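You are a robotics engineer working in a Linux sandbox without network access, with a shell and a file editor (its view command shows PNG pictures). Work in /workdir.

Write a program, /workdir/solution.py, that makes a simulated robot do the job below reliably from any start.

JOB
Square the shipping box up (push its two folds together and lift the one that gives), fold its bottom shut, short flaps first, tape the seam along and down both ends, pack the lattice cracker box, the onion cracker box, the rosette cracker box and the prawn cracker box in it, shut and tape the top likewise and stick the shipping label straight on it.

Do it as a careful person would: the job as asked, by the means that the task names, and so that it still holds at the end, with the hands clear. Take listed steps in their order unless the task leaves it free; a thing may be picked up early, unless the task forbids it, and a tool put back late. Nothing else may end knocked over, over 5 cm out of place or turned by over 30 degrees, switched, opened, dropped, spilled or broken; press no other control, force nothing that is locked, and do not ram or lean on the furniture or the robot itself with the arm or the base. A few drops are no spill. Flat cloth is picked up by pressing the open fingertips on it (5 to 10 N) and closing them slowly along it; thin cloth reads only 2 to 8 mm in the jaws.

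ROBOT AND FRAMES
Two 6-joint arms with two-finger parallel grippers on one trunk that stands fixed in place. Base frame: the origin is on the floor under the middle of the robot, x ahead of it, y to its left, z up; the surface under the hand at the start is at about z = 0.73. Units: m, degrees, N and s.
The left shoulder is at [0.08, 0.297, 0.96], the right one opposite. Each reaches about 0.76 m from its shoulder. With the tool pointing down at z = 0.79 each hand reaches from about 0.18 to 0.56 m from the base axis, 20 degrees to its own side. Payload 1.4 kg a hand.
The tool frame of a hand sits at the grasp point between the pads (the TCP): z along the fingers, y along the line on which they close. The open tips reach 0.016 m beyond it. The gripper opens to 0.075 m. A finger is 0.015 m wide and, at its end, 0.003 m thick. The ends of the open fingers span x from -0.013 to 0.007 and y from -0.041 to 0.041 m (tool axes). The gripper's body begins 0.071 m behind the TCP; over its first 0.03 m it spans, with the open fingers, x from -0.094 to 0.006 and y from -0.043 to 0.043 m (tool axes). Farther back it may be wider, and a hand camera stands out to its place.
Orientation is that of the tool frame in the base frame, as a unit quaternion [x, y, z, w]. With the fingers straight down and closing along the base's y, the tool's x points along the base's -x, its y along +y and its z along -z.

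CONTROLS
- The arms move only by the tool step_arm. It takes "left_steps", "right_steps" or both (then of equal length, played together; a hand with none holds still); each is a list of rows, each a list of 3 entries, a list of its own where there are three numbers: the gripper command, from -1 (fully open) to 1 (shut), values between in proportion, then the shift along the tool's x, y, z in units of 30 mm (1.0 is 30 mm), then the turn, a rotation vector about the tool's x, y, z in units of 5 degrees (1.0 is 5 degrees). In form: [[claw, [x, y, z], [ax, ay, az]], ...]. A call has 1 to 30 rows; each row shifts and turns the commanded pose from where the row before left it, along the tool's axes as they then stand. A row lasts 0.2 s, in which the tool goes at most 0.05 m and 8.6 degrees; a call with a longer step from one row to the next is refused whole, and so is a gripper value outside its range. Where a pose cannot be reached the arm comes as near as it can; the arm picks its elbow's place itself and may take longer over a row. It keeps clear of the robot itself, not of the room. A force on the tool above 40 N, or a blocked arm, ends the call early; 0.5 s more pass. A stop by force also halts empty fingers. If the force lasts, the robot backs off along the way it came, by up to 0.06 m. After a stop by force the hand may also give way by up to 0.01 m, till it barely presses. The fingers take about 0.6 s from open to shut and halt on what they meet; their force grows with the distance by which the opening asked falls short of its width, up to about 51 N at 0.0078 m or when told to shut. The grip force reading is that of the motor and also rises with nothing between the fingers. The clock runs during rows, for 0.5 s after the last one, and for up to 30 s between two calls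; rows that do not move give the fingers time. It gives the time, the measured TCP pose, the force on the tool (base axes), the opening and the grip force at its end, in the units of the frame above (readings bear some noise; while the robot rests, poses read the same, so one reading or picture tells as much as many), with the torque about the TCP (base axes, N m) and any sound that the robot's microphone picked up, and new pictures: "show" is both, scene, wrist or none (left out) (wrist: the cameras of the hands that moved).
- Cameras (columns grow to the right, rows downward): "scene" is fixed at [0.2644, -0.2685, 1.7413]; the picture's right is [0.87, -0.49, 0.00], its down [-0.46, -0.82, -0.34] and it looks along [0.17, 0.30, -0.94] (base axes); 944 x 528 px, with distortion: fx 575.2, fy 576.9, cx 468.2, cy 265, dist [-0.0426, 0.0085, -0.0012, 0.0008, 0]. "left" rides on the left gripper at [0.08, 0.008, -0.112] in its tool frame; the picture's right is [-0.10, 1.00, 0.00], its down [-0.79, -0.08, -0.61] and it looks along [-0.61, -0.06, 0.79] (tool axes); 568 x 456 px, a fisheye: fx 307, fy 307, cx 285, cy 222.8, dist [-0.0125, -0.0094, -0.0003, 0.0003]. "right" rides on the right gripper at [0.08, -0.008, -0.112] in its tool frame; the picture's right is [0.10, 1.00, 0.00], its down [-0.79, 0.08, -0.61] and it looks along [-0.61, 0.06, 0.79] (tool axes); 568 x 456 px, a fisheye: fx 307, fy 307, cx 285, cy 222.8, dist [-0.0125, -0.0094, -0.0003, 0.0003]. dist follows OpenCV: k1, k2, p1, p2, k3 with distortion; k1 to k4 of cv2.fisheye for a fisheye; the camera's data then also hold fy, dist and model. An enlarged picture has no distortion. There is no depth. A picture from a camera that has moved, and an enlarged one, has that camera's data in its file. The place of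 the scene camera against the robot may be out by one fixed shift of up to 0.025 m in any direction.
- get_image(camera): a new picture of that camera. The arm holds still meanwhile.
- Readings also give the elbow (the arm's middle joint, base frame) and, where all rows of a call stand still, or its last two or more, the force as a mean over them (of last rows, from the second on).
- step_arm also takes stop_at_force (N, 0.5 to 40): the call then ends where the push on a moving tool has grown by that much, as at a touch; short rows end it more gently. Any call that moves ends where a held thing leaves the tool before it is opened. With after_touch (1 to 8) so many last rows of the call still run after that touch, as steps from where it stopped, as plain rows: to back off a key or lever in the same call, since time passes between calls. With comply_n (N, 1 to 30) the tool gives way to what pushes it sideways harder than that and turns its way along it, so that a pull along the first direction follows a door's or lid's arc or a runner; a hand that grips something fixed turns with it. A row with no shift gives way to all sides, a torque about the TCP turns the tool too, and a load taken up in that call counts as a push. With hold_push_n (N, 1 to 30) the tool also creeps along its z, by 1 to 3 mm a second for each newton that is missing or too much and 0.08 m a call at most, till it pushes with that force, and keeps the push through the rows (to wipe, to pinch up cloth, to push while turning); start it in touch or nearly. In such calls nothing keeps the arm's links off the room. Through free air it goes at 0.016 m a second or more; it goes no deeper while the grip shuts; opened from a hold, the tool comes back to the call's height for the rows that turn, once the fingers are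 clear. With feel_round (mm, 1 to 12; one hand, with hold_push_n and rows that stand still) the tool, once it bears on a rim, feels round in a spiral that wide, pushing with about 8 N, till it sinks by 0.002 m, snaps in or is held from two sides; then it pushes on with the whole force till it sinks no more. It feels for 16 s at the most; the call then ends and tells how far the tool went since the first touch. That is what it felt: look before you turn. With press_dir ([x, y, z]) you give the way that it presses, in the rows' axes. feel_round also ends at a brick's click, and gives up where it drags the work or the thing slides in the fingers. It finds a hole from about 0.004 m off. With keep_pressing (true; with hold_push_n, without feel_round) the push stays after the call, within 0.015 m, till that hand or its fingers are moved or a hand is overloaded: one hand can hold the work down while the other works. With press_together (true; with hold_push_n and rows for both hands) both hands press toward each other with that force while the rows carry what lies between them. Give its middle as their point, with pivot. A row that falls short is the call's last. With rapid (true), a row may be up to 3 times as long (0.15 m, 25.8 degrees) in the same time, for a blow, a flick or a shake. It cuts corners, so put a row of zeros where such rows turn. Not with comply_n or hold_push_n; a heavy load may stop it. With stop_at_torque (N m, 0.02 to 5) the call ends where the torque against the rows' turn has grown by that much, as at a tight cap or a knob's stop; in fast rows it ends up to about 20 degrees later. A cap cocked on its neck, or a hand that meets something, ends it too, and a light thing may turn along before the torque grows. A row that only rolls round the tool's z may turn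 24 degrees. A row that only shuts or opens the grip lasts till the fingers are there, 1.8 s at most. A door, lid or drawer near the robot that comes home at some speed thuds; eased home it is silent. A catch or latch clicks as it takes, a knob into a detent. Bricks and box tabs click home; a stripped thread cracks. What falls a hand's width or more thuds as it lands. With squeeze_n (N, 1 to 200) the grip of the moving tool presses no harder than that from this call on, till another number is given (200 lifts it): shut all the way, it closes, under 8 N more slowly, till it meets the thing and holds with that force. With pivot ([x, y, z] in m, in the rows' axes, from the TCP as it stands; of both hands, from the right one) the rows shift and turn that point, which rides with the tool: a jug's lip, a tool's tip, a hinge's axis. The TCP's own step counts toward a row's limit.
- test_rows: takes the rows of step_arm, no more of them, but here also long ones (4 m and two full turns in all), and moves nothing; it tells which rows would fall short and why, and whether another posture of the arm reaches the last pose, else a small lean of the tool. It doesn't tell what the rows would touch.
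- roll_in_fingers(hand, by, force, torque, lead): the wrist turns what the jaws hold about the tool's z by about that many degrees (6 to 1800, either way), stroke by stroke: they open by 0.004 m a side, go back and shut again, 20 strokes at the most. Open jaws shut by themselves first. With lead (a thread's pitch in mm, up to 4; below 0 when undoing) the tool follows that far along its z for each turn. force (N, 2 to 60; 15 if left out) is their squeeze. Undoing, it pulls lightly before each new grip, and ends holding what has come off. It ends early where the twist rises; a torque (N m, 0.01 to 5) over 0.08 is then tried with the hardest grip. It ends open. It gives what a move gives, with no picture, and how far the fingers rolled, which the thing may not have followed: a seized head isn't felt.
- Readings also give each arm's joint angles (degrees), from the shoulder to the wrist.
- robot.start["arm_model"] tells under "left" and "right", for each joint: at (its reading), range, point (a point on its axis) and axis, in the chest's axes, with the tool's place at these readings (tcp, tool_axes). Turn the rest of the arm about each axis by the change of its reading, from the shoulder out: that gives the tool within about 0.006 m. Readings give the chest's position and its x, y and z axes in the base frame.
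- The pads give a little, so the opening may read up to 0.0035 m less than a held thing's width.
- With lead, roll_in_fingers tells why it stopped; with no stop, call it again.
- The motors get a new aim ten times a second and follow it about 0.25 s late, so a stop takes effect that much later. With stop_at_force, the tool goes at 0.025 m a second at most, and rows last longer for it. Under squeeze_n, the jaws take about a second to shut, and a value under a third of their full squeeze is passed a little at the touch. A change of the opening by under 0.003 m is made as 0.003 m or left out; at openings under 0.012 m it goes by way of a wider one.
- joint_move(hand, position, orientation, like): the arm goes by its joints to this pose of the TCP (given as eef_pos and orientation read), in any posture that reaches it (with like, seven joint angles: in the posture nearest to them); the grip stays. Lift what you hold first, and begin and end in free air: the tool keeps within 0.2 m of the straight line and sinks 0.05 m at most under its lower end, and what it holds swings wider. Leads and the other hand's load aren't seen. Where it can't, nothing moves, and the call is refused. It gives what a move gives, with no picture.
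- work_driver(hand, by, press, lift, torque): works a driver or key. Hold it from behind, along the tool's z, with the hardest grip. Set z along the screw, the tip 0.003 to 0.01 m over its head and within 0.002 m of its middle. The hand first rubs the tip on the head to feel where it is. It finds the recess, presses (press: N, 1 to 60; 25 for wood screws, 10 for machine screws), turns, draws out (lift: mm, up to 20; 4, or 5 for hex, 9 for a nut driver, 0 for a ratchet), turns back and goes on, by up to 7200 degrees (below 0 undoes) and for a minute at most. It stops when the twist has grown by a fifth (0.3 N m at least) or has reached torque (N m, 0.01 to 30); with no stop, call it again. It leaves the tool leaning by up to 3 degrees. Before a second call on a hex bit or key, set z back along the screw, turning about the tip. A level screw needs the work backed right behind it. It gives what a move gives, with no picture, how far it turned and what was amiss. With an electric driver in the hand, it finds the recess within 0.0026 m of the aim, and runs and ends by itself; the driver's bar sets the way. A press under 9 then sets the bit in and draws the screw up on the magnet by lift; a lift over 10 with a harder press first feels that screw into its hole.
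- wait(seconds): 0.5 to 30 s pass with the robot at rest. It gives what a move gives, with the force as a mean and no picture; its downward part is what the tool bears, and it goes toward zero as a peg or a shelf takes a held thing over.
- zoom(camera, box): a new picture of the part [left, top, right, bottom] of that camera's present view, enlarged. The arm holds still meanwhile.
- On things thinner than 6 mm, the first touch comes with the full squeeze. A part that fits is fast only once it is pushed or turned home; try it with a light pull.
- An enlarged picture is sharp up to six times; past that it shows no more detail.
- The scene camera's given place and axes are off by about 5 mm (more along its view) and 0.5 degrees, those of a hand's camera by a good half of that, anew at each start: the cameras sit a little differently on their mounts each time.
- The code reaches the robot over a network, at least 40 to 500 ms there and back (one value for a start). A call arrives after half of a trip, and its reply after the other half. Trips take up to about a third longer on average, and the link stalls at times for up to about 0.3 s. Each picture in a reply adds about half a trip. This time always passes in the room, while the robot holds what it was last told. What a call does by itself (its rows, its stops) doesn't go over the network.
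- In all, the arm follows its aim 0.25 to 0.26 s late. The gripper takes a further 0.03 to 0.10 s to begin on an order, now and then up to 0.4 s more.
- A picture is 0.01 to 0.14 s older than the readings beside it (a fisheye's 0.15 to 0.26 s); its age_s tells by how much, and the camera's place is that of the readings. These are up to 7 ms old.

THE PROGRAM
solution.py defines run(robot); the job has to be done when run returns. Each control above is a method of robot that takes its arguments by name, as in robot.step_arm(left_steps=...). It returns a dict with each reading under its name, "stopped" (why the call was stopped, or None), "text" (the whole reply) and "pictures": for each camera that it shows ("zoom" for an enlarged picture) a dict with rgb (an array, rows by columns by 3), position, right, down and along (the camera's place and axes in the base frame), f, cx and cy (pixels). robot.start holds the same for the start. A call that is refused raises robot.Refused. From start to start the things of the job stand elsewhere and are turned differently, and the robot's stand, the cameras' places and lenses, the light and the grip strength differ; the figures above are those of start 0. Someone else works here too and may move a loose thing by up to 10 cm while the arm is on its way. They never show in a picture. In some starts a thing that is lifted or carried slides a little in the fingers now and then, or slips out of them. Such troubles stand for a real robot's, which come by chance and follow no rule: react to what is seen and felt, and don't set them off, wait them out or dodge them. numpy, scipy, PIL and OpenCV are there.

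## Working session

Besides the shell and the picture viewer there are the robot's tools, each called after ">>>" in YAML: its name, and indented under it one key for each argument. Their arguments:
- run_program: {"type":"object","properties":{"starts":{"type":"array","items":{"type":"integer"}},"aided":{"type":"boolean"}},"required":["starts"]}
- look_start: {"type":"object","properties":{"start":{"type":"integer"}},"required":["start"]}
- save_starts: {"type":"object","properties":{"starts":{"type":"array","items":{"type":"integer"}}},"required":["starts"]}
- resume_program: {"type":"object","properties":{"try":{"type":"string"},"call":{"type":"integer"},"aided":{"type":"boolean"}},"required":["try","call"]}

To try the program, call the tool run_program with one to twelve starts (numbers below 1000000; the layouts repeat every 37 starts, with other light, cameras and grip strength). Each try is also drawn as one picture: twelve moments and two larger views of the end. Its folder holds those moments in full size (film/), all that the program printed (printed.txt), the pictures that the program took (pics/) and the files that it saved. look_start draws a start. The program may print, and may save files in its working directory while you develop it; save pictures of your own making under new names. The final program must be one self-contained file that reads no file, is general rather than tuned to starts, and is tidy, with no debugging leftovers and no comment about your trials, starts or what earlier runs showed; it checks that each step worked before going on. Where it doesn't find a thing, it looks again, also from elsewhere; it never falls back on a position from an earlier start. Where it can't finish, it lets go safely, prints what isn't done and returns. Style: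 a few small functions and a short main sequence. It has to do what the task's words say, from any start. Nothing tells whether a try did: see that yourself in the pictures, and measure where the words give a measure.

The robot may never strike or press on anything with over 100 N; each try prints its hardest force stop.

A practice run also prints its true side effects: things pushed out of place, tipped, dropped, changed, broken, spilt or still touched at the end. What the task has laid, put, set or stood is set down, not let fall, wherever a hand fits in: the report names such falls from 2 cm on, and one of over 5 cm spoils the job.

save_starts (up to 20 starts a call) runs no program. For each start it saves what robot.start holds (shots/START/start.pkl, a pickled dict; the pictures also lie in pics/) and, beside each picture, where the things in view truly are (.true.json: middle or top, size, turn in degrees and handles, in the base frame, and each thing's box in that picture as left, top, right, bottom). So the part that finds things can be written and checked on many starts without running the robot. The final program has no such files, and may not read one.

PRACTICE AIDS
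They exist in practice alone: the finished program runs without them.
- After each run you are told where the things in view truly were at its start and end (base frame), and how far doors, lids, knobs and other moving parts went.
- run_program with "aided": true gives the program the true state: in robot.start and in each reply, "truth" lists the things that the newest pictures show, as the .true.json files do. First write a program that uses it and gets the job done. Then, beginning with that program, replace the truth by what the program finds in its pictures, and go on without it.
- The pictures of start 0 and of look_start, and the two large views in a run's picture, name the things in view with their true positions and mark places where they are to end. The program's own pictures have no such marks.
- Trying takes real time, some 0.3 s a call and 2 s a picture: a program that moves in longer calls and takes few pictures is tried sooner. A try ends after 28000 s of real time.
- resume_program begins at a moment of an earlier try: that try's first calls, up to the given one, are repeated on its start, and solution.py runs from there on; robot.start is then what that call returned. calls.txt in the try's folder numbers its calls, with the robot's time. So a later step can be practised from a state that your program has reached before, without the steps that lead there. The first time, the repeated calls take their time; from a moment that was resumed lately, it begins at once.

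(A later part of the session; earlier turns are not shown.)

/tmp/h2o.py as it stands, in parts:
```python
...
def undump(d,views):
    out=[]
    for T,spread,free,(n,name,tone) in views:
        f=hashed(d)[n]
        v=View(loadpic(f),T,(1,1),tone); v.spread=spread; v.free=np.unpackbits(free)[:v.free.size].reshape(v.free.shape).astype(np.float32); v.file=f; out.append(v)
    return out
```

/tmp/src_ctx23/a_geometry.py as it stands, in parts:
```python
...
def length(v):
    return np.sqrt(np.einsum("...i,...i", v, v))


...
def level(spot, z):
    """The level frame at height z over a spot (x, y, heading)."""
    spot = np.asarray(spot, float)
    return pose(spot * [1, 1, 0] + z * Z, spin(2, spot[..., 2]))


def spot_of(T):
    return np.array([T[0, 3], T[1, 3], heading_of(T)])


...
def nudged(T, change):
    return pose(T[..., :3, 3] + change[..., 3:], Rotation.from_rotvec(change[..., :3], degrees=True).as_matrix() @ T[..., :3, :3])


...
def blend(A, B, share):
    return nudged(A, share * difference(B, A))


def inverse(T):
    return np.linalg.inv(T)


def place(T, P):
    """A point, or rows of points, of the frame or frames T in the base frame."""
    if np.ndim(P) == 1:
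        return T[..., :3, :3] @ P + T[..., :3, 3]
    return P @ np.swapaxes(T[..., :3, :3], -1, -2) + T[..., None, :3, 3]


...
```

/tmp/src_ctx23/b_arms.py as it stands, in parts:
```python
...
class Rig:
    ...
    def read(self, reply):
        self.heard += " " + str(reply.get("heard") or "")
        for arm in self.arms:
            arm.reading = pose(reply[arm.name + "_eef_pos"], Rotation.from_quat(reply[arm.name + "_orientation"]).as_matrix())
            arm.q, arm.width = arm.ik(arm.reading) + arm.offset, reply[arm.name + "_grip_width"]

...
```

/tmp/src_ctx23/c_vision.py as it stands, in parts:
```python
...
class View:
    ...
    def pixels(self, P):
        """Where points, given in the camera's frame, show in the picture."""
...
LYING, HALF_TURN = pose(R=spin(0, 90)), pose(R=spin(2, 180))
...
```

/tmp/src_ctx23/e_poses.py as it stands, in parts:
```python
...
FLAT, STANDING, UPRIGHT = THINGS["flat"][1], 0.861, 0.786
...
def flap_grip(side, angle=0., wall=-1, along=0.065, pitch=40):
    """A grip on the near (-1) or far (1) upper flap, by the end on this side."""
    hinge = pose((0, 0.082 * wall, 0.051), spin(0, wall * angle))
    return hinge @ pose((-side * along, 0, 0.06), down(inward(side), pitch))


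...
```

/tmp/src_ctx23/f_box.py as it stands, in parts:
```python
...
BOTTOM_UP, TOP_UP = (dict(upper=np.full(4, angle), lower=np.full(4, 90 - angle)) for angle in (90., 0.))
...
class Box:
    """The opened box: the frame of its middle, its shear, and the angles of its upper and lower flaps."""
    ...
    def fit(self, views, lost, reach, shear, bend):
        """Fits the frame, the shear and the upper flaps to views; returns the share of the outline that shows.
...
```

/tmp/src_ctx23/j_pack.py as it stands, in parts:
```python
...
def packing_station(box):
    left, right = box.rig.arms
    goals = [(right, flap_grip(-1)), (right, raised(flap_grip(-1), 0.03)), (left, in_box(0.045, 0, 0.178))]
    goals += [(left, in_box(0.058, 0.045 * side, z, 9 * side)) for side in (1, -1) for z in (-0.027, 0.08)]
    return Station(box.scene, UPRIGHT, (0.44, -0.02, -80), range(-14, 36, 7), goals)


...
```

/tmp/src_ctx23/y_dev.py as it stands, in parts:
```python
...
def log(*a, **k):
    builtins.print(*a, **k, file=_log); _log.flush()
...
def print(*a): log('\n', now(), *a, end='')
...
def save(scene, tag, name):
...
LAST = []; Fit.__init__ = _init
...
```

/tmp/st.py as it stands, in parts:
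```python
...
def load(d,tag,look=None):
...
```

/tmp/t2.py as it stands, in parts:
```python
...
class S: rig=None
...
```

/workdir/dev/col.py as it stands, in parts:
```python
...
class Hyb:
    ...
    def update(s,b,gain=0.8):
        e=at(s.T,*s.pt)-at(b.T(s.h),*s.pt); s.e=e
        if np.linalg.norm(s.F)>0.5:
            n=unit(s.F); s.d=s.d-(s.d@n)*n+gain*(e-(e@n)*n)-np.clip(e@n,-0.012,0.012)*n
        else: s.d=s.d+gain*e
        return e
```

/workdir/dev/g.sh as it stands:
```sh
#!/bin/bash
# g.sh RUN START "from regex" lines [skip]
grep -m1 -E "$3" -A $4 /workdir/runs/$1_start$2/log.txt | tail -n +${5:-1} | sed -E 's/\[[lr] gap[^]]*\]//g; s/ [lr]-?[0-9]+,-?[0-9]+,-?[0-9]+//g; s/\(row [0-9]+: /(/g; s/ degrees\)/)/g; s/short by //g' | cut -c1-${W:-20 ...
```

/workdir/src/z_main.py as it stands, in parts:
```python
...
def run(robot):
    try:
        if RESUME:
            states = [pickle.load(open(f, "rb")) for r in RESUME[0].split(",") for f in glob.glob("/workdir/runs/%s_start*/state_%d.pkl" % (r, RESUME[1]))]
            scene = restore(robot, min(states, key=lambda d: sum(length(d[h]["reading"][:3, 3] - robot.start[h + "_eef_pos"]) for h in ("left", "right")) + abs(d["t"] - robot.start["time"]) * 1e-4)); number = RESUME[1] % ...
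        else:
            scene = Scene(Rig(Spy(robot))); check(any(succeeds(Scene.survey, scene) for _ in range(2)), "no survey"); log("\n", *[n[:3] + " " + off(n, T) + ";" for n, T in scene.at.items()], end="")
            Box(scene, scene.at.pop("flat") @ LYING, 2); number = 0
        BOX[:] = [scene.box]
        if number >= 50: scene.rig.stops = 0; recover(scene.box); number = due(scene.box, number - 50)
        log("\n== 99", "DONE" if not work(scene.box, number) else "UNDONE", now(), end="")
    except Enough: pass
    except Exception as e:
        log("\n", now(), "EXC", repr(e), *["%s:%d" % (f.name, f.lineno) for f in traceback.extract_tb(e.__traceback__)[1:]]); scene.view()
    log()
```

View /workdir/pics/a.png

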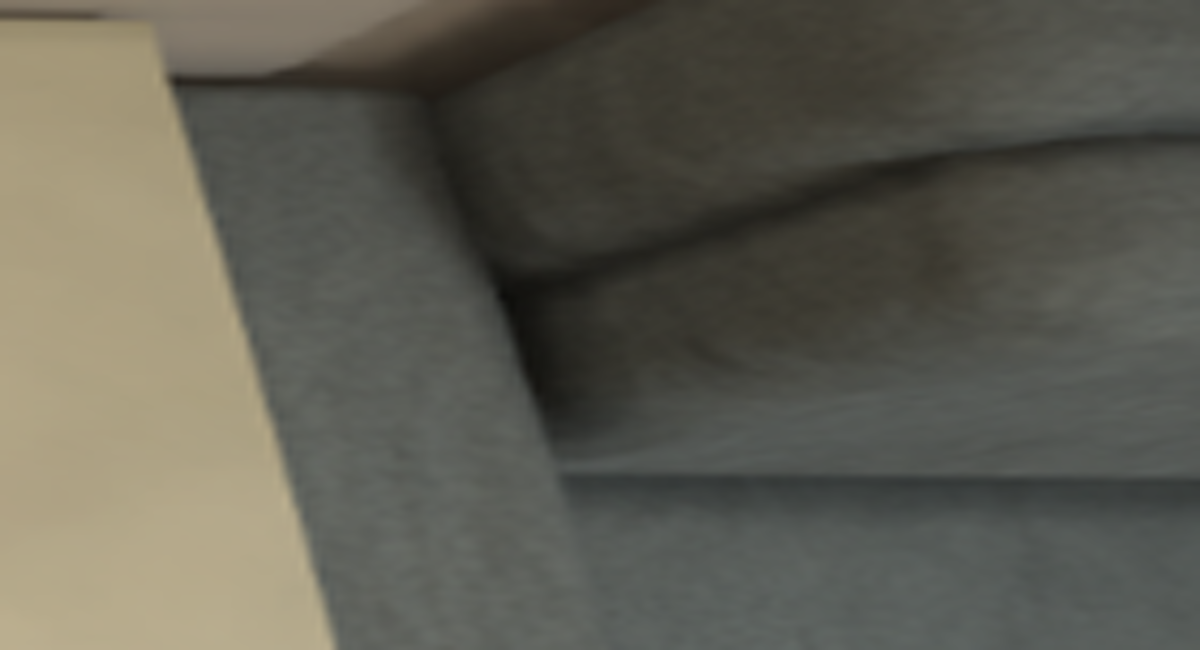

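```bash
cd /workdir && python3 - <<'E'
import glob,cv2,numpy as np
from PIL import Image
a=np.array(Image.open('runs/135_start132/pics/911_right.png').convert('RGB'))
fs=sorted(glob.glob('runs/135_start126/pics/*scene*.png')); b=np.array(Image.open(fs[-1]).convert('RGB')); print(b.shape)
import os
z=[f for f in glob.glob('runs/*/pics/*zoom*.png')]; print(len(z), z[:8])
a=cv2.resize(a[::-1,::-1],(852,684),interpolation=cv2.INTER_CUBIC)
c=cv2.resize(b[60:260,470:720],(855,684),interpolation=cv2.INTER_CUBIC)
Image.fromarray(np.hstack([a,c])).save('pics/a.png')
E
```

```text
(528, 944, 3)
63 ['runs/072_start25/pics/407_zoom.png', 'runs/057_start25/pics/240_zoom.png', 'runs/062_start25/pics/247_zoom.png', 'runs/017_start25/pics/025_zoom.png', 'runs/017_start25/pics/019_zoom.png', 'runs/082_start25/pics/498_zoom.png', 'runs/082_start25/pics/503_zoom.png', 'runs/082_start25/pics/484_zoom.png']
```

View /workdir/pics/a.png

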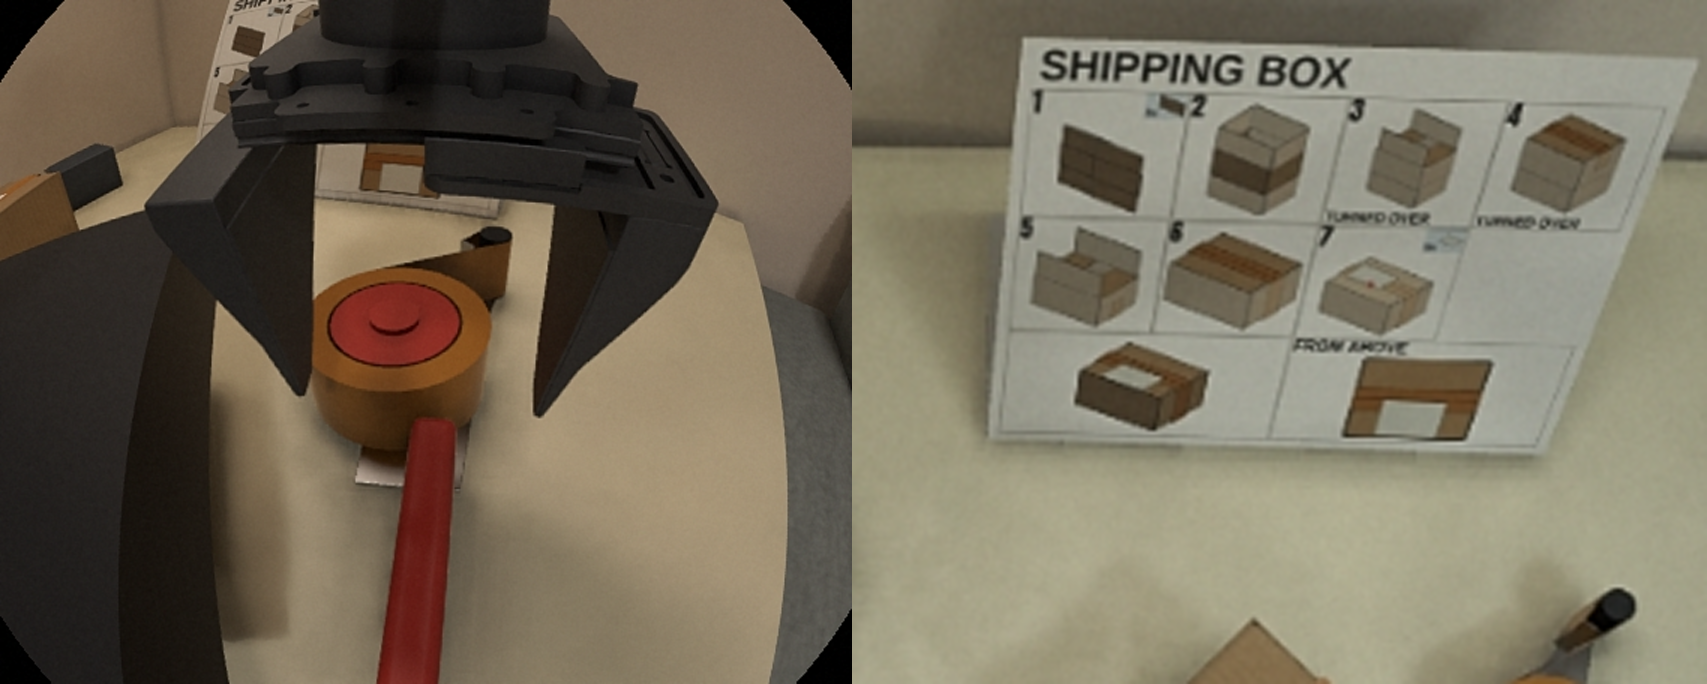

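```bash
cd /workdir && sed -n 120,170p src/y_dev.py | cut -c1-330; cat /tmp/t7.py; W=260 dev/g.sh 135 135 "^== 6" 6
```

```text
def look(s, *a, **k):
    guess = copy.copy(s); name = traceback.extract_stack()[-2].name; ok = False; SH.clear()
    try: d = _look(s, *a, **k); ok = True; return d
    finally:
        log("\n", now(), name[:9], sp(s.T), "mv%.0f" % (length(s.T[:3, 3] - guess.T[:3, 3]) * 1000), "%.0f[%s]" % (s.shear, ints(s.upper)), "/".join("%.0f" % (100 * r[0]) for r in SH[:13]), box_truth(s) + tcp_shifts(s.rig, max(SH, key=lambda r: r[0])[2]), "" if ok else "FAILED", end="")
        pickle.dump(dict(T=guess.T, shear=guess.shear, upper=guess.upper, lower=guess.lower, a=a, k=k, truth={n: t for n in TRUTH for t in [fresh(n)] if t},
                         views=dumped(SH[0][1])), open("look_%s.pkl" % now()[1:], "wb"))
Box.look = look
_view = Scene.view
def view(s, arm=None, *a, **k):
    v = _view(s, arm, *a, **k); name = arm.name if arm else "scene"; v.tag = (int(v.picture["rgb"][::7, ::7].sum()), name, s.tone.get(name, 0.)); return v
_send = Rig.send
def send(s, ways, options):
    stopped = _send(s, ways, options); row = int(re.search(r"row (\d+)", stopped).group(1)) - 1 if stopped and "row" in stopped else -1
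    for arm, way in ways.items():
        d = difference(way[min(row, len(way) - 1)], arm.reading)
        if length(d[3:]) > 0.11 or stopped: log(" [%s gap%.0f/%.0f q%s f%.0f]" % (arm.name[0], length(d[3:]) * 1000, length(d[:3]), ints(arm.ik(way[min(row, len(way) - 1)]) - arm.ik(arm.reading)), length(np.array(SPY[0].last[arm.name + "_contact_force"]))), end="")
    return stopped
Rig.send = send
_jump = Rig.jump
def jump(s, arm, T):
    before, t = [a.reading for a in s.arms], SPY[0].t; _jump(s, arm, T)
    log(" JUMP%s" % arm.name[0], "moved", *["%.0f" % (1000 * apart(a.reading, b)) for a, b in zip(s.arms, before)], "%.1fs" % (SPY[0].t - t), end="")
Rig.jump = jump
Scene.view = view
_best = Station.best
def best(s, *a, **k):
    T, score = _best(s, *a, **k)
    if traceback.extract_stack()[-2].name != "make_room": log(" spot", sp(T), "%.0f" % score, end="")
    return T, score
Station.best = best
_take, _put = take, put
def take(scene, arm, name, grip):
    log("\n", now(), "take", arm.name[0], name[:3], "%.0f" % slanted(scene, arm, name, scene.at[name], grip[None])[1][0], end=""); r = _take(scene, arm, name, grip); log(" w%.0f" % (arm.width * 1000), r, end=""); return r
def put(scene, arm, name, T):
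    log("\n", now(), "put", name[:3], sp(T), end=""); return _put(scene, arm, name, T)
_regard = regard_gun
def regard_gun(scene):
    r = _regard(scene); d = difference(scene.rig.right.grip, TAPING_GRIP); log(" inhand %.0f %s %.0f" % (d[1], ints(d[3:] * 1000), 100 * LAST[0].share), end=""); return r
_roll = Strip.roll
def roll(s, *a, **k):
    n = len(s.rig.heard); MUTE[:] = [1]; r = _roll(s, *a, **k); MUTE.clear(); h = "".join(w[0].upper() for w in re.findall("rip|snap|thud", s.rig.heard[n:]))
    y = place(inverse(s.B) @ s.right.pose, s.right.tip)[1]
    log(" %.0f,%.0f%s%s" % (s.x * 1000, s.z * 1000, "y%.0f" % (y * 1000) if abs(y) > 0.005 else "", h), end=""); return r
Strip.roll = roll; MUTE = []
_label_in = label_in
def label_in(scene, T, reach):
    r = _label_in(scene, T, reach); t = fresh("shipping label"); log("\n", now(), "label_in", r, "%.2f" % LAST[0].share, t and (ints(place(inverse(T), np.array(t["centre"])) * 1000), "%.0f" % wrapped(t["yaw"] + 90 - heading_of(T), 180)), end=""); return r
import sys; A=sys.argv[1:]; sys.argv=sys.argv[:1]
exec(open('/tmp/t2.py').read().split("if __name__")[0])
ims=[]
for a in A:
    d,n=a.split(':'); d='/workdir/runs/'+d.replace('_','_start'); g=pickle.load(open(f'{d}/look_{n}.pkl','rb')); vs=undump(d,g['views'])
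    k=dict(zip(('reach','shear','bend','or_else'),g['a'])); k=dict(dict(reach=0.015,shear=2,bend=5,or_else=()),**k,**g['k'])
    b=Box(S(),g['T'],g['shear']); b.upper,b.lower=g['upper'],g['lower']
    sh=b.fit(vs,False,k['reach'],k['shear'],k['bend']); F=LAST[0]; print(a,sh,F.hits.sum(),F.sought.sum())
    for e in F.edges():
        offsets = np.linspace(-1, 1, 25)[:, None] * np.maximum(0.002 * e.scale, 2)
        st = e.strength(e.uv + offsets[..., None] * e.normal, F.layers[e.view], 1.5).max(0)
        u, v = np.clip(e.uv + np.array([[[-3]], [[3]]]) * e.normal, 0, e.view.size - 1).astype(int).T
        c = e.outline & (F.layers[e.view][-1][v, u].min(1) > 0.5)
        im=np.ascontiguousarray(np.repeat((255*e.view.colour('card'))[...,None],3,-1).astype(np.uint8)//2+e.view.picture['rgb']//2); im[F.layers[e.view][-1]<0.5]=(0,0,60)
        for (x,y),s,cc in zip(e.uv,st,c):
            if cc: cv2.circle(im,(int(x),int(y)),2,(0,255,0) if s>0.3 else (255,0,0),-1)
        print('  ',e.view.file[-14:],c.sum(),(c&(st>0.3)).sum()); ims.append(im[36:492,200:768] if 'scene' in e.view.file else im)
    ims+=[np.zeros((456,568,3),np.uint8)]*(-len(ims)%3)
tile(ims,3,520)
== 6 turn_over #386 t=632 spot (0.440,-0.028,3) 12
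 #391 slide (0.441,-0.111,-42) mv1 92[90,90,94,94] 83 T92[90,90,90,90] e9,11,-0/1 
 #399 slide (0.448,-0.028,-6) mv8 92[90,90,94,94] 88 T92[90,90,90,90] e6,10,-0/1 
 #403 slide (0.444,-0.024,-2) mv4 92[90,90,94,94] 87 T92[90,90,90,90] e6,11,-0/1 
 #407 slide (0.444,-0.023,-1) mv3 92[90,90,94,94] 83 T92[90,90,90,90] e7,11,-0/1 
 #411 slide (0.445,-0.023,-1) mv4 92[90,90,94,94] 84 T92[90,90,90,90] e8,11,-0/1 
 #416 slide (0.445,-0.023,-1) mv4 92[90,90,94,94] 85 T92[90,90,90,90] e8,11,-0/1 
```

```bash
cd /workdir && cat > /tmp/e2.py <<'E'
# e2.py RUN: both end walls and the lid, rectified, after each taping
import sys; A=sys.argv[1:]; sys.argv=sys.argv[:1]
exec(open('/tmp/t2.py').read().split("if __name__")[0])
rows=[]
for d in sorted(glob.glob('/workdir/runs/%s_start*'%A[0])):
    if len(A)>1 and d.split('start')[-1] not in A[1:]: continue
    ns=re.findall(r'#(\d+) tape_seam \(',open(d+'/log.txt').read()); row=[]
    for n in ns[-2:]:
        g=pickle.load(open(f'{d}/look_{n}.pkl','rb')); vs=undump(d,g['views'])
        b=Box(S(),g['T'],g['shear']); b.upper,b.lower=g['upper'],g['lower']; b.fit(vs,False,0.03,1,3); F=LAST[0]
        for side in (-1,1):
            ys,zs=np.meshgrid(np.linspace(-0.07,0.07,140)*side,np.linspace(0.06,-0.06,120)); P=place(b.T,np.c_[np.full(ys.size,0.112*side),ys.ravel(),zs.ravel()])
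            best=None
            for v,nd in zip(F.views,F.nudges):
                T=nudged(v.T,nd); uv=v.pixels(place(inverse(T),P)).astype(np.float32).reshape(120,140,2)
                e=T[:3,3]-P.mean(0); q=(e@b.T[:3,0]*side)/length(e)**2*cv2.remap(v.free,uv,None,cv2.INTER_LINEAR).mean()*v.picture['f']
                if best is None or q>best[0]: best=(q,cv2.remap(v.picture['rgb'],uv,None,cv2.INTER_LINEAR))
            im=np.clip(best[1]*(130/max(np.median(best[1][...,0]),20)),0,255).astype(np.uint8); im[:,-2:]=255; im[-2:]=255
            for z in (0,0.02,-0.02): im[int((0.06-z)*1000),:10]=(0,255,0)
            row.append(im)
    if row:
        row+=[np.zeros((120,140,3),np.uint8)]*(4-len(row)); r=np.ascontiguousarray(np.hstack(row)); cv2.putText(r,d.split('start')[-1],(3,14),0,0.5,(255,255,0),1); rows.append(r)
rows+=[0*rows[0]]*(len(rows)%2)
Image.fromarray(np.vstack([np.hstack(rows[i:i+2]) for i in range(0,len(rows),2)])).save('/workdir/pics/a.png')
E
python3 /tmp/e2.py 135; W=260 dev/g.sh 135 135 "^== 6" 12 6
```

```text
 #411 slide (0.445,-0.023,-1) mv4 92[90,90,94,94] 84 T92[90,90,90,90] e8,11,-0/1 
 #416 slide (0.445,-0.023,-1) mv4 92[90,90,94,94] 85 T92[90,90,90,90] e8,11,-0/1 
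 #421 roll_over (0.447,-0.023,-0) mv2 92[90,90,94,94] 75 T92[90,90,90,90] e11,11,-0/1 
 #439 roll_over (0.473,-0.028,-6) mv79 90[-0,-1,-1,0] 31/31/93/25/17 T88[0,-1,0,1] e6,11,4/1  spot (0.440,-0.028,-80) 18
 #443 take (0.475,-0.027,-6) mv3 88[-1,-2,0,-1] 93 T88[0,-1,0,1] e9,12,6/1 
 #458 turn_over (0.423,-0.022,-78) mv18 88[-2,1,0,-3] 76 T88[1,-1,0,-2] e7,10,4/2 
== 7 pack #458 t=752
 #458 take l ros 8 ros 1,18/1; w54 True
```

View /workdir/pics/a.png

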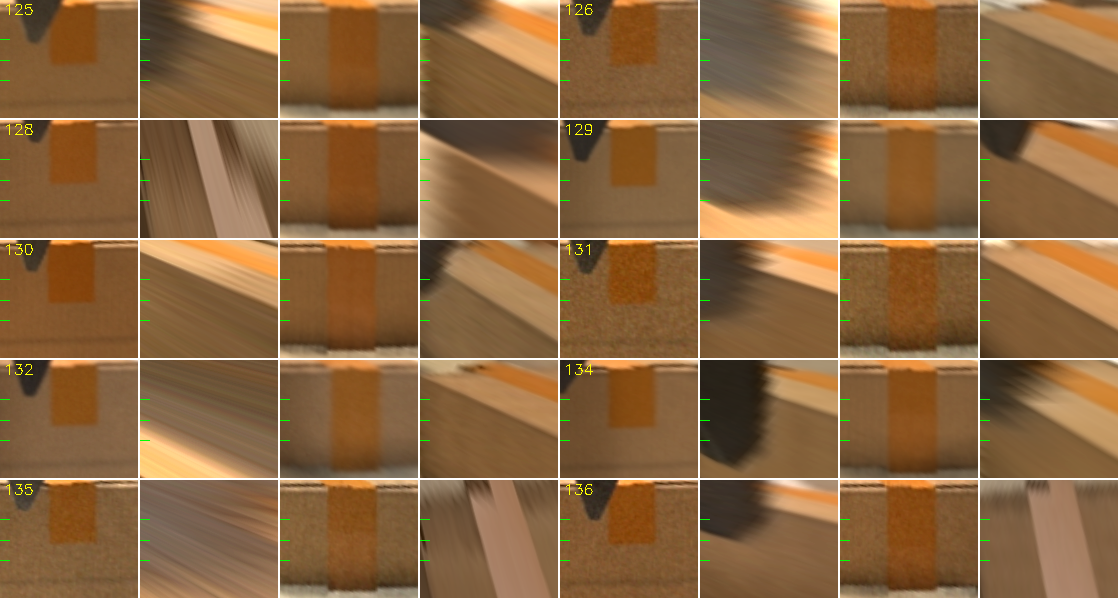

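```bash
cd /workdir && for s in 125 126 128 129 130 131 132 134 135 136; do grep -E "take r gun.*inhand.* [0-9]+,[0-9-]+y" runs/135_start$s/log.txt | sed -E 's/.*inhand [^ ]+ [^ ]+ [0-9]+ //' | cut -c1-330 | sed "s/^/$s: /"; done
```

```text
125: 83,10y-55 101,37y-39 124,-61 123,-53 123,-47R 122,-32R 122,-13R 134,3 139,31 97,12R 68,12R 45,12R 16,12R -22,12R -50,12R -79,11R -91,11 -98,12R -108,12 -128,-2 -121,-13R -122,-27R -122,-46R -122,-53S -154,-61
125: 79,6y-60 104,38y-38 125,-64R 124,-42SR 124,-15R 138,2 135,18 99,11R 67,11R 44,11R 14,11R -20,11R -48,11R -80,10R -92,11 -100,11R -109,11 -130,-15y-13 -120,-8R -121,-26R -121,-46R -121,-49S -153,-59y-8
126: 83,11y-58 102,37y-39 125,-61 125,-53 124,-45R 124,-32R 124,-12R 139,3 140,31 99,12R 70,11R 43,12R 17,12R -22,11R -50,11R -77,11R -89,10 -99,12R -107,12 -129,-6y-6 -121,-13R -122,-25R -122,-47R -122,-51S -153,-61y-9
126: 79,6y-60 104,37y-38 127,-58R 126,-45y-6SR 126,-17R 145,3y6 140,13 104,12R 72,11R 44,11R 16,11R -21,11R -47,11R -78,10R -89,9y-6 -96,12R -108,12 -131,-15y-15 -120,-6y7R -120,-21y8R -121,-42y6R -121,-50SRS -151,-61y-12
128: 84,11y-54 99,37y-41 121,-63 121,-50 121,-47R 121,-33R 120,-14R 135,3 136,32 <rip> 96,12 88,12R 66,12R 42,12R 14,12R -21,12R -50,11R -79,11R -90,11 -99,12R -108,11 -128,1 -117,-13R -117,-26R -117,-46R -117,-56 -120,-52S -151,-55y-6
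128: 79,7y-61 100,34y-40 123,-64RSR 122,-41y-5RSR 122,-17R 137,2 135,18 95,11R 66,11R 43,11R 17,11R -20,11R -47,11R -77,10R -90,11 -98,11R -106,11 -127,1 -121,-10y7R -122,-25y5R -123,-44R -122,-47S -150,-59y-10
129: 84,9y-55 99,36y-40 122,-64 122,-52 122,-47R 122,-31R 121,-12R 133,3 136,30 97,11R 69,12R 43,12R 15,12R -21,12R -49,11R -80,11y-5R -91,11 -97,12R -107,12 -127,-0 -121,-7R -122,-23 -122,-27 -122,-37 -122,-36y6 -121,-35y8 -122,-32R -122,-42y-7R -122,-51y-8 -125,-50y-6S -158,-56y-17
129: 80,6y-56 99,35y-39 123,-67R 121,-43RSR 122,-19R 138,3 137,24 98,11R 71,11R 46,11R 13,11R -20,11R -50,10R -77,10R -91,10 -101,12R -111,11 -131,-15y-13 -122,-11R -122,-23y9 -123,-25y6 -123,-37 -123,-37y5 -123,-36y7 -123,-29y-5R -123,-40y-6R -123,-45y-6S -158,-58y-18
130: 83,5y-60 101,35y-40 126,-62 126,-52 126,-46R 125,-32R 124,-11R 137,-3 141,29 103,11R 67,12R 45,12R 16,12R -21,12R -48,13R -72,14R -85,14 -96,12R -108,12 -130,-15y-10 -118,-8R -119,-21 -119,-28R -120,-46R -120,-54 -123,-52S -157,-56y-6 SHORT 403 r (row 7: arm would meet other arm; short by 0.005 m and 0.0 degrees)
130: 77,1y-62 102,35y-38 127,-60RSR 127,-38SR 126,-16R 140,-1 139,16 103,11R 71,11R 44,11R 16,11R -21,12R -51,13R -78,13R -87,14y-5 -97,11y-5R -109,12 -130,-12y-10 -119,-5R -120,-22R -120,-43 -121,-53RSR -122,-56S -156,-57
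131: 81,8y-58 98,35y-40 127,-61 126,-55 126,-48R 126,-32R 126,-11R 141,-0 143,33 103,12y-6R 72,12R 46,12R 14,12R -24,13R -49,15R -77,15R -91,16R -99,12 -110,12 -132,-22y-16 -117,-4R -117,-22 -117,-29R -118,-45R -118,-52S -150,-59y-5
131: 79,4y-61 101,33y-37 126,-62R 126,-39SR 126,-15R 139,-6 141,14 102,11R 68,12R 45,12R 16,12R -20,13R -49,14R -79,13R -90,14 -98,12R -106,12 -128,-9y-11 -120,-7R -121,-25R -121,-44R -120,-49S -153,-57y-8
132: 85,10y-55 100,36y-40 122,-62 122,-52 122,-48R 122,-32R 121,-12R 136,2 138,30 98,12R 70,12R 45,12R 17,13R -21,14R -48,14R -77,13R -88,13 -98,12R -107,12 -116,12 -140,-15y-8 -127,-7R -127,-21 -127,-25R -127,-46R -128,-52S -159,-61y-5
132: 83,5y-58 102,36y-39 123,-64R 123,-41RSR 123,-16R 140,2 138,19 99,12R 69,12R 46,13R 15,13R -19,14R -45,15R -76,15R -89,15R -99,12R -108,12 -129,-3y-7 -124,-10R -125,-27R -125,-46R -124,-48S -156,-59y-10
134: 81,9y-56 99,35y-39 123,-60 123,-52 124,-45R 124,-30R 124,-9R 138,1 138,19 101,12R 68,13R 43,13R 16,14R -16,15R -47,17R -80,17R -93,18 -100,12R -111,12 -128,-2y-7 -122,-11R -123,-28R -123,-46R -123,-51S -158,-56
134: 79,5y-60 102,34y-40 125,-60R 125,-40SR 125,-15R 136,-5 139,16 100,11R 65,12R 43,12R 18,13R -17,15R -49,16R -76,16R -88,16R -99,13R -108,12 -128,-7y-10 -122,-9R -123,-27R -124,-46R -123,-50S -160,-55
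135: 83,10y-56 98,37y-39 126,-58 126,-53 126,-47 125,-43y11R 125,-30y10 124,-18y10 124,-12y9 123,-2y16 123,-1y17 123,-2y18 124,-11y6 124,-8 124,-8R 138,-9 141,23 100,16R 70,17R 46,17 42,17 35,17y7 34,17y9 34,17y10 33,17R 16,17y-10R -16,17y-12R -44,16y-13R -75,15y-13R -87,15y-14 -97,12y-14R -106,12y-14 -126,5y-12 -140,-17y-20 -128,-6y
135: 80,5y-60 102,35y-39 126,-61R 126,-40SR 125,-17R 142,-1 141,14 101,11y-6R 71,12R 43,12R 15,12R -24,12R -47,12R -77,10R -88,10R -96,12 -106,12R -128,-2y-6 -122,-6y9R -122,-25R -123,-43R -123,-48S -155,-62y-8
136: 83,8y-58 99,40y-41 128,-64 127,-55 127,-48R 126,-31R 126,-12R 142,4 144,33 102,11R 68,11R 43,11R 16,12R -23,13R -46,15R -77,15R -89,16R -99,12 -108,12 -131,-23y-17 -117,-7R -117,-22R -117,-45R -117,-56S -147,-60
136: 79,3y-59 103,38y-37 128,-64R 128,-43SR 128,-19R 144,1y6R 138,13 102,11R 68,12R 44,12R 15,12R -19,13R -47,14R -76,14R -89,14R -100,12y-5 -109,12 -131,-21y-20 -119,-6R -119,-22y5R -120,-44R -120,-50SRS -151,-60y-10
```

```bash
cd /workdir && W=300 dev/g.sh 135 129 "^== 0" 14; echo; W=300 dev/g.sh 135 129 "^== 11" 6;  echo; W=300 dev/g.sh 135 132 "^== 13" 6; echo;  W=300 dev/g.sh 135 134 "^== 2" 6; echo; W=300 dev/g.sh 135 136 "^== 6" 22
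```

```text
== 0 make_room #55 t=86 gun False; gun 10,-2/2;
 #66 take r gun 3 gun 8,-2/1; w22 True
 #73 put gun (0.025,-0.550,-30) inhand -0 -17,-0,-3 88 gun 11,-4/1; spot (0.452,-0.028,-80) 14 spot (0.452,-0.028,-80) 14
 #83 take l ros 8 ros -7,9/1; w53 True
 #91 put ros (0.525,0.125,-30) SHORT 96 l (arm can't take that pose from this posture; 0.0 m and 6.0) ros -9,13/2; spot (0.452,-0.028,-80) 14 spot (0.452,-0.028,-80) 14
 #100 take l lat 3 JUMPl moved 1 0 1.0s lat -4,16/1; w54 True
 #109 put lat (0.675,0.125,-30) SHORT 115 l (arm can't take that pose from this posture; 0.0 m and 4.0) lat False; lat False; JUMPl moved 1 0 6.2s lat -19,34/13; spot (0.452,-0.028,-80) 14 spot (0.452,-0.028,-80) 14
 #128 take l oni 1 oni -10,12/1; w54 True
 #136 put oni (0.600,0.225,150) oni -10,16/1; spot (0.452,-0.028,-80) 14
== 1 unfold #144 t=305 spot (0.452,-0.208,-104) 11
 #149 slide (0.350,-0.205,-104) mv1 2[-0,0,-0,-0] 96 T2[0,-,0,0] e-1,7,-0/1 
 #157 slide (0.455,-0.217,-104) mv9 2[-0,0,-0,-0] 95 T2[0,-,0,0] e0,9,-1/1 
 #161 slide (0.455,-0.217,-104) mv5 2[-0,0,0,-0] 94 T2[0,-,0,0] e0,9,-1/1 
 #165 slide (0.456,-0.214,-103) mv3 2[-0,0,0,-0] 94 T2[0,-,0,0] e0,9,-1/1 
 #169 slide (0.457,-0.214,-103) mv0 2[-0,0,0,-0] 93 T2[0,-,0,0] e1,9,-1/1 

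== 11 take_label #816 t=1422 lab -3,16/1; STOP 828 in row 1 (left hand): the force on the tool passed its limit a  JUMPl moved 1 0 1.0s
 #835 label_in None 0.00 ('-202,-81,109', '-21')
== 12 stick_label #835 t=1458
 #839 stick_lab (0.464,-0.113,-27) mv1 89[90,90,93,84] 91 T88[90,90,90,90] e-3,12,4/-179  JUMPr moved 0 0 1.0s
== 13 tidy_up #859 t=1502
 #860 take r gun 8 gun 13,1/2; w22 True
 #869 put gun (0.115,-0.525,13) inhand -4 -13,-0,-2 81 gun 11,2/1;

== 13 tidy_up #860 t=1635
 #861 take r gun 8 gun -1,-4/-1; w22 True
 #869 put gun (-0.011,-0.509,-23) inhand -0 -19,0,-1 45 STOP 874 in row 1 (right hand): the force on the tool passed its limit   gun 2,-1/-2; JUMPr moved 0 1 2.8s
== 14 check_label #880 t=1675
 #882 check_lab (0.443,-0.065,-31) mv24 89[90,90,93,85] 92 T88[92,-,-,90] e12,-3,4/-1 
 #884 label_in [-0.003  0.002  1.45 ] 0.95 ('-12,-0,-6', '3')
== 99 DONE #884

== 2 stand_up #156 t=317 spot (0.416,-0.124,-50) 15
 #161 stand_up (0.396,-0.274,-127) mv3 24[0,0,0,0] 81 T22[0,-0,0,-0] e-13,-10,2/-2  SHORT 162 l (arm would meet robot's body; 0.007 m and 0.0) SHORT 163 l (arm would meet robot's body; 0.012 m and 0.0) STOP 164 in row 8 (left hand): the force on the tool passed its limit a 
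 #178 stand_up (0.428,-0.137,-49) mv18 37[-0,-2,-1,3] 93 T36[0,-0,0,1] e-8,-8,-0/-1 
== 3 fold_short_flaps #178 t=361 JUMPl moved 1 0 3.0s
 #183 take (0.428,-0.137,-49) mv0 36[1,-2,-2,3] 85 T36[0,-0,0,1] e-8,-7,-0/-2  spot (0.416,-0.124,-99) 14 JUMPr moved 0 0 1.1s
 #195 fold_shor (0.368,-0.182,-99) mv6 37[1,-3,-4,1] 86 T36[0,-0,-0,1] e-9,-6,-2/-2 
 #207 square (0.400,-0.162,-99) mv10 63[-0,-2,-2,-1] 75 T63[0,1,-2,1] e-9,-6,-1/-1 

== 6 turn_over #368 t=628 spot (0.536,-0.160,-15) 11
 #373 slide (0.490,-0.078,-40) mv0 92[90,90,92,92] 79 T92[90,91,90,90] e-0,9,-0/1 
 #381 slide (0.538,-0.154,-13) mv6 92[90,90,92,92] 76 T92[90,91,90,90] e2,10,-0/0 
 #385 slide (0.538,-0.153,-13) mv1 92[90,90,92,92] 76 T92[90,91,90,90] e2,11,-0/0 
 #390 roll_over (0.539,-0.152,-13) mv2 92[90,90,92,92] 68 T92[90,91,90,90] e3,12,-0/0  <thud>
 #408 roll_over (0.630,-0.164,-1) mv138 90[90,90,90,90] 18/75/10/53/23 T92[-,90,-,-] e3,15,79/0 
 #408 Trouble: the box did not turn over turn_over check
== 56 recover #408 t=700
 #417 locate (0.630,-0.168,178) mv75 87[1,0,-1,-0] 73/74/79/25/56/81/14/52/44/40/22/73 T88[1,-,1,-] e3,11,4/-179 
 #420 locate (0.631,-0.167,178) mv1 87[1,88,-2,0] 77/78/78/79/65/77/76/55/72/59/54 T88[1,-,1,-] e4,12,4/-178 
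== 106 turn_over #420 t=719 spot (0.452,-0.016,-80) 16
 #424 take (0.631,-0.167,178) mv0 86[-0,85,-0,-0] 79 T88[1,-1,1,-0] e4,11,4/-179 
 #438 turn_over (0.442,-0.014,-80) mv10 87[-3,85,1,-1] 77 T88[1,-1,1,0] e-3,9,4/-178 
== 7 pack #438 t=759
 #438 take l lat 8 lat -8,10/1; w54 True
 #451 stow (0.441,-0.015,-79) mv1 88[-3,85,-1,-1] 73 T88[1,-1,1,0] e-4,8,4/-178 
 #460 take l oni 8 oni -16,11/2; w54 True
 #474 stow (0.456,-0.016,-78) mv15 88[-3,85,1,-2] 89 T88[-1,-1,1,0] e-3,9,4/-178 
 #485 take l ros 8 ros -6,13/1; w54 True
 #497 stow (0.437,-0.023,-79) mv20 88[-3,84,-1,-1] 81 T88[-1,-1,1,-1] e-4,8,4/-178 
 #500 stow (0.436,-0.024,-79) mv1 88[-3,84,-2,-1] 77 T88[-1,-1,1,-1] e-4,8,4/-178 
 #511 take l pra 8 pra -8,14/1; w54 True
 #524 stow (0.450,-0.023,-80) mv14 88[-3,84,-3,-2] 91 T88[-2,-1,-2,-1] e-4,8,4/-178 
```

```bash
cd /workdir && sed -n 820,833p runs/135_start129/calls.txt | cut -c1-200; echo; sed -n 868,879p runs/135_start132/calls.txt | cut -c1-200; echo; sed -n 160,170p runs/135_start134/calls.txt | cut -c1-200; grep -a -o "STOP 828.*" runs/135_start129/log.txt; ls runs/135_start129 | grep -v -E "^(look|find|state)_"
```

```text
820 1435.8 s get_image
821 1436.2 s get_image
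822 1436.5 s get_image
823 1438.1 s step_arm
824 1439.1 s step_arm
825 1440.0 s step_arm
826 1441.7 s step_arm
827 1442.6 s step_arm
828 1443.8 s step_arm
829 1448.4 s step_arm
830 1449.4 s joint_move
831 1456.5 s step_arm
832 1457.7 s step_arm
833 1457.9 s get_image

868 1653.1 s step_arm
869 1655.4 s step_arm
870 1655.8 s get_image
871 1659.5 s step_arm
872 1661.3 s step_arm
873 1663.4 s step_arm
874 1664.7 s step_arm
875 1666.6 s step_arm
876 1668.4 s step_arm
877 1668.8 s get_image
878 1669.5 s get_image
879 1671.2 s joint_move

160 330.0 s get_image
161 330.5 s get_image
162 332.1 s step_arm
163 333.1 s step_arm
164 335.8 s step_arm
165 337.5 s step_arm
166 339.7 s step_arm
167 343.3 s step_arm
168 344.9 s step_arm
169 348.8 s step_arm
170 351.5 s step_arm
STOP 828 in row 1 (left hand): the force on the tool passed its limit a [l gap24/4 q-0,1,-0,3,-1,0 f2] JUMPl moved 1 0 1.0s
calls.txt
film
film.png
log.txt
pics
printed.txt
solution.py
```

```bash
cd /workdir && grep -a -E "left t" runs/135_start*/log.txt | cut -c1-60,61-420 | sed -E 's/runs.135_start//; s/( [0-9-]+,[0-9-]+[yRS0-9-]*){6,}/ ... /' | cut -c1-420; W=300 dev/g.sh 135 130 "^== 0" 12
```

```text
129/log.txt: #428 put gun (0.026,-0.549,-30) inhand 3 -2,-0,-2 91 STOP 431 in row 30 (right hand): the held thing left the tool; the comm <thud> [r gap9/2 q-0,-0,-0,-1,-1,1 f2] JUMPr moved 0 18 1.1s gun 14,4/1;
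130/log.txt: #79 put lat (0.350,0.325,0) STOP 80 in row 5 (left hand): the held thing left the tool; the comman <thud> [l gap2/1 q-1,1,-1,1,-1,-1 f1] JUMPl moved 2 0 1.2s lat 4,1/0; spot (0.440,-0.016,-80) 18 spot (0.440,-0.016,-80) 18 JUMPr moved 0 0 4.7s
130/log.txt: #405 put gun (0.345,-0.647,40) inhand 6 -7,-1,-4 89 JUMPr moved 0 3 1.7s STOP 409 in row 30 (right hand): the held thing left the tool; the comm <thud> [r gap3/1 q-0,1,-1,1,-1,0 f2] JUMPr moved 0 2 1.1s gun 16,-3/1;
== 0 make_room #55 t=97
 #55 take r gun 8 gun 14,-0/1; w22 True
 #62 put gun (0.350,-0.650,40) inhand 0 -16,0,-1 82 gun 15,1/0; spot (0.440,-0.016,-80) 18 spot (0.440,-0.016,-80) 18
 #72 take l lat 8 lat 4,1/0; w54 True
 #79 put lat (0.350,0.325,0) STOP 80 in row 5 (left hand): the held thing left the tool; the comman <thud>  JUMPl moved 2 0 1.2s lat 4,1/0; spot (0.440,-0.016,-80) 18 spot (0.440,-0.016,-80) 18 JUMPr moved 0 0 4.7s
 #92 take l oni 8 oni 1,1/0; w54 True
 #99 put oni (0.350,0.325,180) oni 2,3/0; spot (0.440,-0.016,-80) 18 spot (0.440,-0.016,-80) 18
 #108 take l ros 8 ros 4,2/1; w54 True
 #115 put ros (0.625,0.325,180) ros 1,6/1; spot (0.440,-0.016,-80) 18 spot (0.440,-0.016,-80) 18
 #125 take l pra 3 pra 1,1/1; w54 True
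 #133 put pra (0.300,0.250,-120) pra 0,-3/1; spot (0.440,-0.016,-80) 18
== 1 unfold #141 t=289 spot (0.476,-0.184,-99) 12
 #145 slide (0.408,-0.202,-81) mv1 2[-0,0,-0,0] 96 T2[0,-0,0,0] e8,-0,-0/1 
```

```bash
cd /workdir && grep -a -h -E "left t" runs/1[0-3]*_start*/log.txt | wc -l; for f in runs/1[1-3]*_start*/log.txt; do grep -a -E "left t" $f | sed -E 's/( [0-9-]+,[0-9-]+[yRS0-9-]*){6,}/ ... /; s/the held thing left[a-z ]*/LEFT /; s/\[[lr] gap[^]]*\]//g' | grep -a -o -E "^ ?#[0-9]+ [a-z_]+ [a-z]* ?[a-z]*|w[0-9]+|STOP [0-9]+ in row [0-9]+ \([a-z]+|<[a-z ]+>|True|False" | tr '\n' ' ' | cut -c1-210 | sed "s|^|$(echo $f | cut -c6-17): |"; grep -a -q "left t" $f && echo; done | grep -v '^$' | tail -40
```

```text
15
113_start19/:  #63 put gun  STOP 65 in row 7 (right <thud> 
113_start26/:  #436 take l oni w54 True STOP 446 in row 8 (left False False 
118_start111:  #587 put gun  STOP 590 in row 29 (right <thud> False False 
118_start122:  #476 take l pra STOP 485 in row 5 (left w16 True 
122_start23/:  #416 take r gun w22 True STOP 427 in row 23 (right <thud>  #481 put gun  STOP 484 in row 30 (right <thud> 
126_start41/:  #73 take l ros STOP 81 in row 6 (left w75 False 
126_start52/:  #633 take r gun w22 True STOP 644 in row 15 (right 
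128_start54/:  #54 put gun  STOP 57 in row 29 (right 
129_start52/:  #0 take r gun w22 True STOP 11 in row 15 (right 
135_start129:  #428 put gun  STOP 431 in row 30 (right <thud> 
135_start130:  #79 put lat  STOP 80 in row 5 (left <thud>  #405 put gun  STOP 409 in row 30 (right <thud> 
```

```bash
cd /workdir && cat /tmp/st.py && cat > /tmp/q1.py <<'E'
exec(open('/tmp/st.py').read())
for n in (125,126,128,129,130,131,132,134,135,136):
    sc=load('135_%d'%n,6); box=sc.box
    m=re.findall(r'roll_over \(([-0-9.]+),([-0-9.]+),([-0-9]+)\)',open('/workdir/runs/135_start%d/log.txt'%n).read())[-1]
    vars(box).update(TOP_UP,T=level([float(v) for v in m],UPRIGHT))
    goal, blocks = packing_station(box).best()[0], box.scene.blocks("box")
    def ease(plan):
        T, arm, wall = plan
        return arm.ease(np.array([blend(T, goal, share) for share in (0, 0.5, 1)]), flap_grip(arm.side, 0, wall), blocks).min()
    print(n,m,spot_of(goal),np.round([ease(p) for p in itertools.product([box.T,box.T @ HALF_TURN], box.rig.arms, (-1, 1))]))
E
python3 /tmp/q1.py
```

```text
exec(open('/tmp/h2.py').read())
def load(d,tag,look=None):
    d='/workdir/runs/'+d.replace('_','_start'); data=pickle.load(open(f'{d}/state_{tag}.pkl','rb'))
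    objs={k:c.__new__(c) for k,c in dict(scene=Scene,rig=Rig,left=Arm,right=Arm,box=Box).items()}
    def dec(v): return objs[v[1:]] if isinstance(v,str) and v[:1]=='@' else type(v)(map(dec,v)) if isinstance(v,(tuple,list)) else v
    for k,o in objs.items(): vars(o).update({a:dec(v) for a,v in data[k].items()})
    s=objs['scene']; s.form={n:THINGS[n] if n=='gun' else f for n,f in s.form.items()}; s.rig.robot=Fake(0); s.dir=d
    if look:
        L=pickle.load(open(f'{d}/look_{look}.pkl','rb')); s.L=L
        for k in ('T','shear','upper','lower'): setattr(s.box,k,L[k])
        for T,_,_,(_,name,_) in L['views']:
            for a in s.rig.arms:
                if a.name==name: a.aim=T@inverse(a.mount); a.q=a.ik(a.aim)
    return s
125 ('0.445', '-0.090', '-13') [  0.44   -0.016 -80.   ] [  21.   27.  -44.  -71.  -97. -141.   37.    2.]
126 ('0.442', '-0.082', '-12') [  0.44   -0.016 -80.   ] [  23.   27.  -45.  -72.  -92. -135.   37.    2.]
128 ('0.457', '-0.059', '-2') [  0.44   -0.016 -80.   ] [  17.   27.  -51.  -88.  -79. -130.   39.    2.]
129 ('0.394', '-0.104', '-19') [  0.44  -0.04 -80.  ] [  27.   25.  -41.  -41.  -85. -126.   37.    5.]
130 ('0.459', '-0.153', '-18') [  0.452  -0.004 -87.   ] [   0.   17.  -44.  -65. -133. -179.   42.    9.]
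131 ('0.400', '-0.078', '-8') [  0.428  -0.028 -80.   ] [  24.   29.  -47.  -54.  -65. -113.   36.   10.]
132 ('0.380', '-0.151', '-18') [  0.416  -0.076 -73.   ] [  14.   33.  -47.  -38.  -94. -143.   20.    4.]
134 ('0.346', '-0.188', '-18') [  0.38   -0.112 -73.   ] [  -4.   30.  -45.  -29.  -94. -149.   18.   15.]
135 ('0.473', '-0.028', '-6') [  0.44   -0.028 -80.   ] [  26.   26.  -58. -104.  -85. -127.   28.    4.]
136 ('0.630', '-0.164', '-1') [  0.452  -0.016 -80.   ] [ -84.  -20. -142. -164. -211. -278.   28.  -10.]
```

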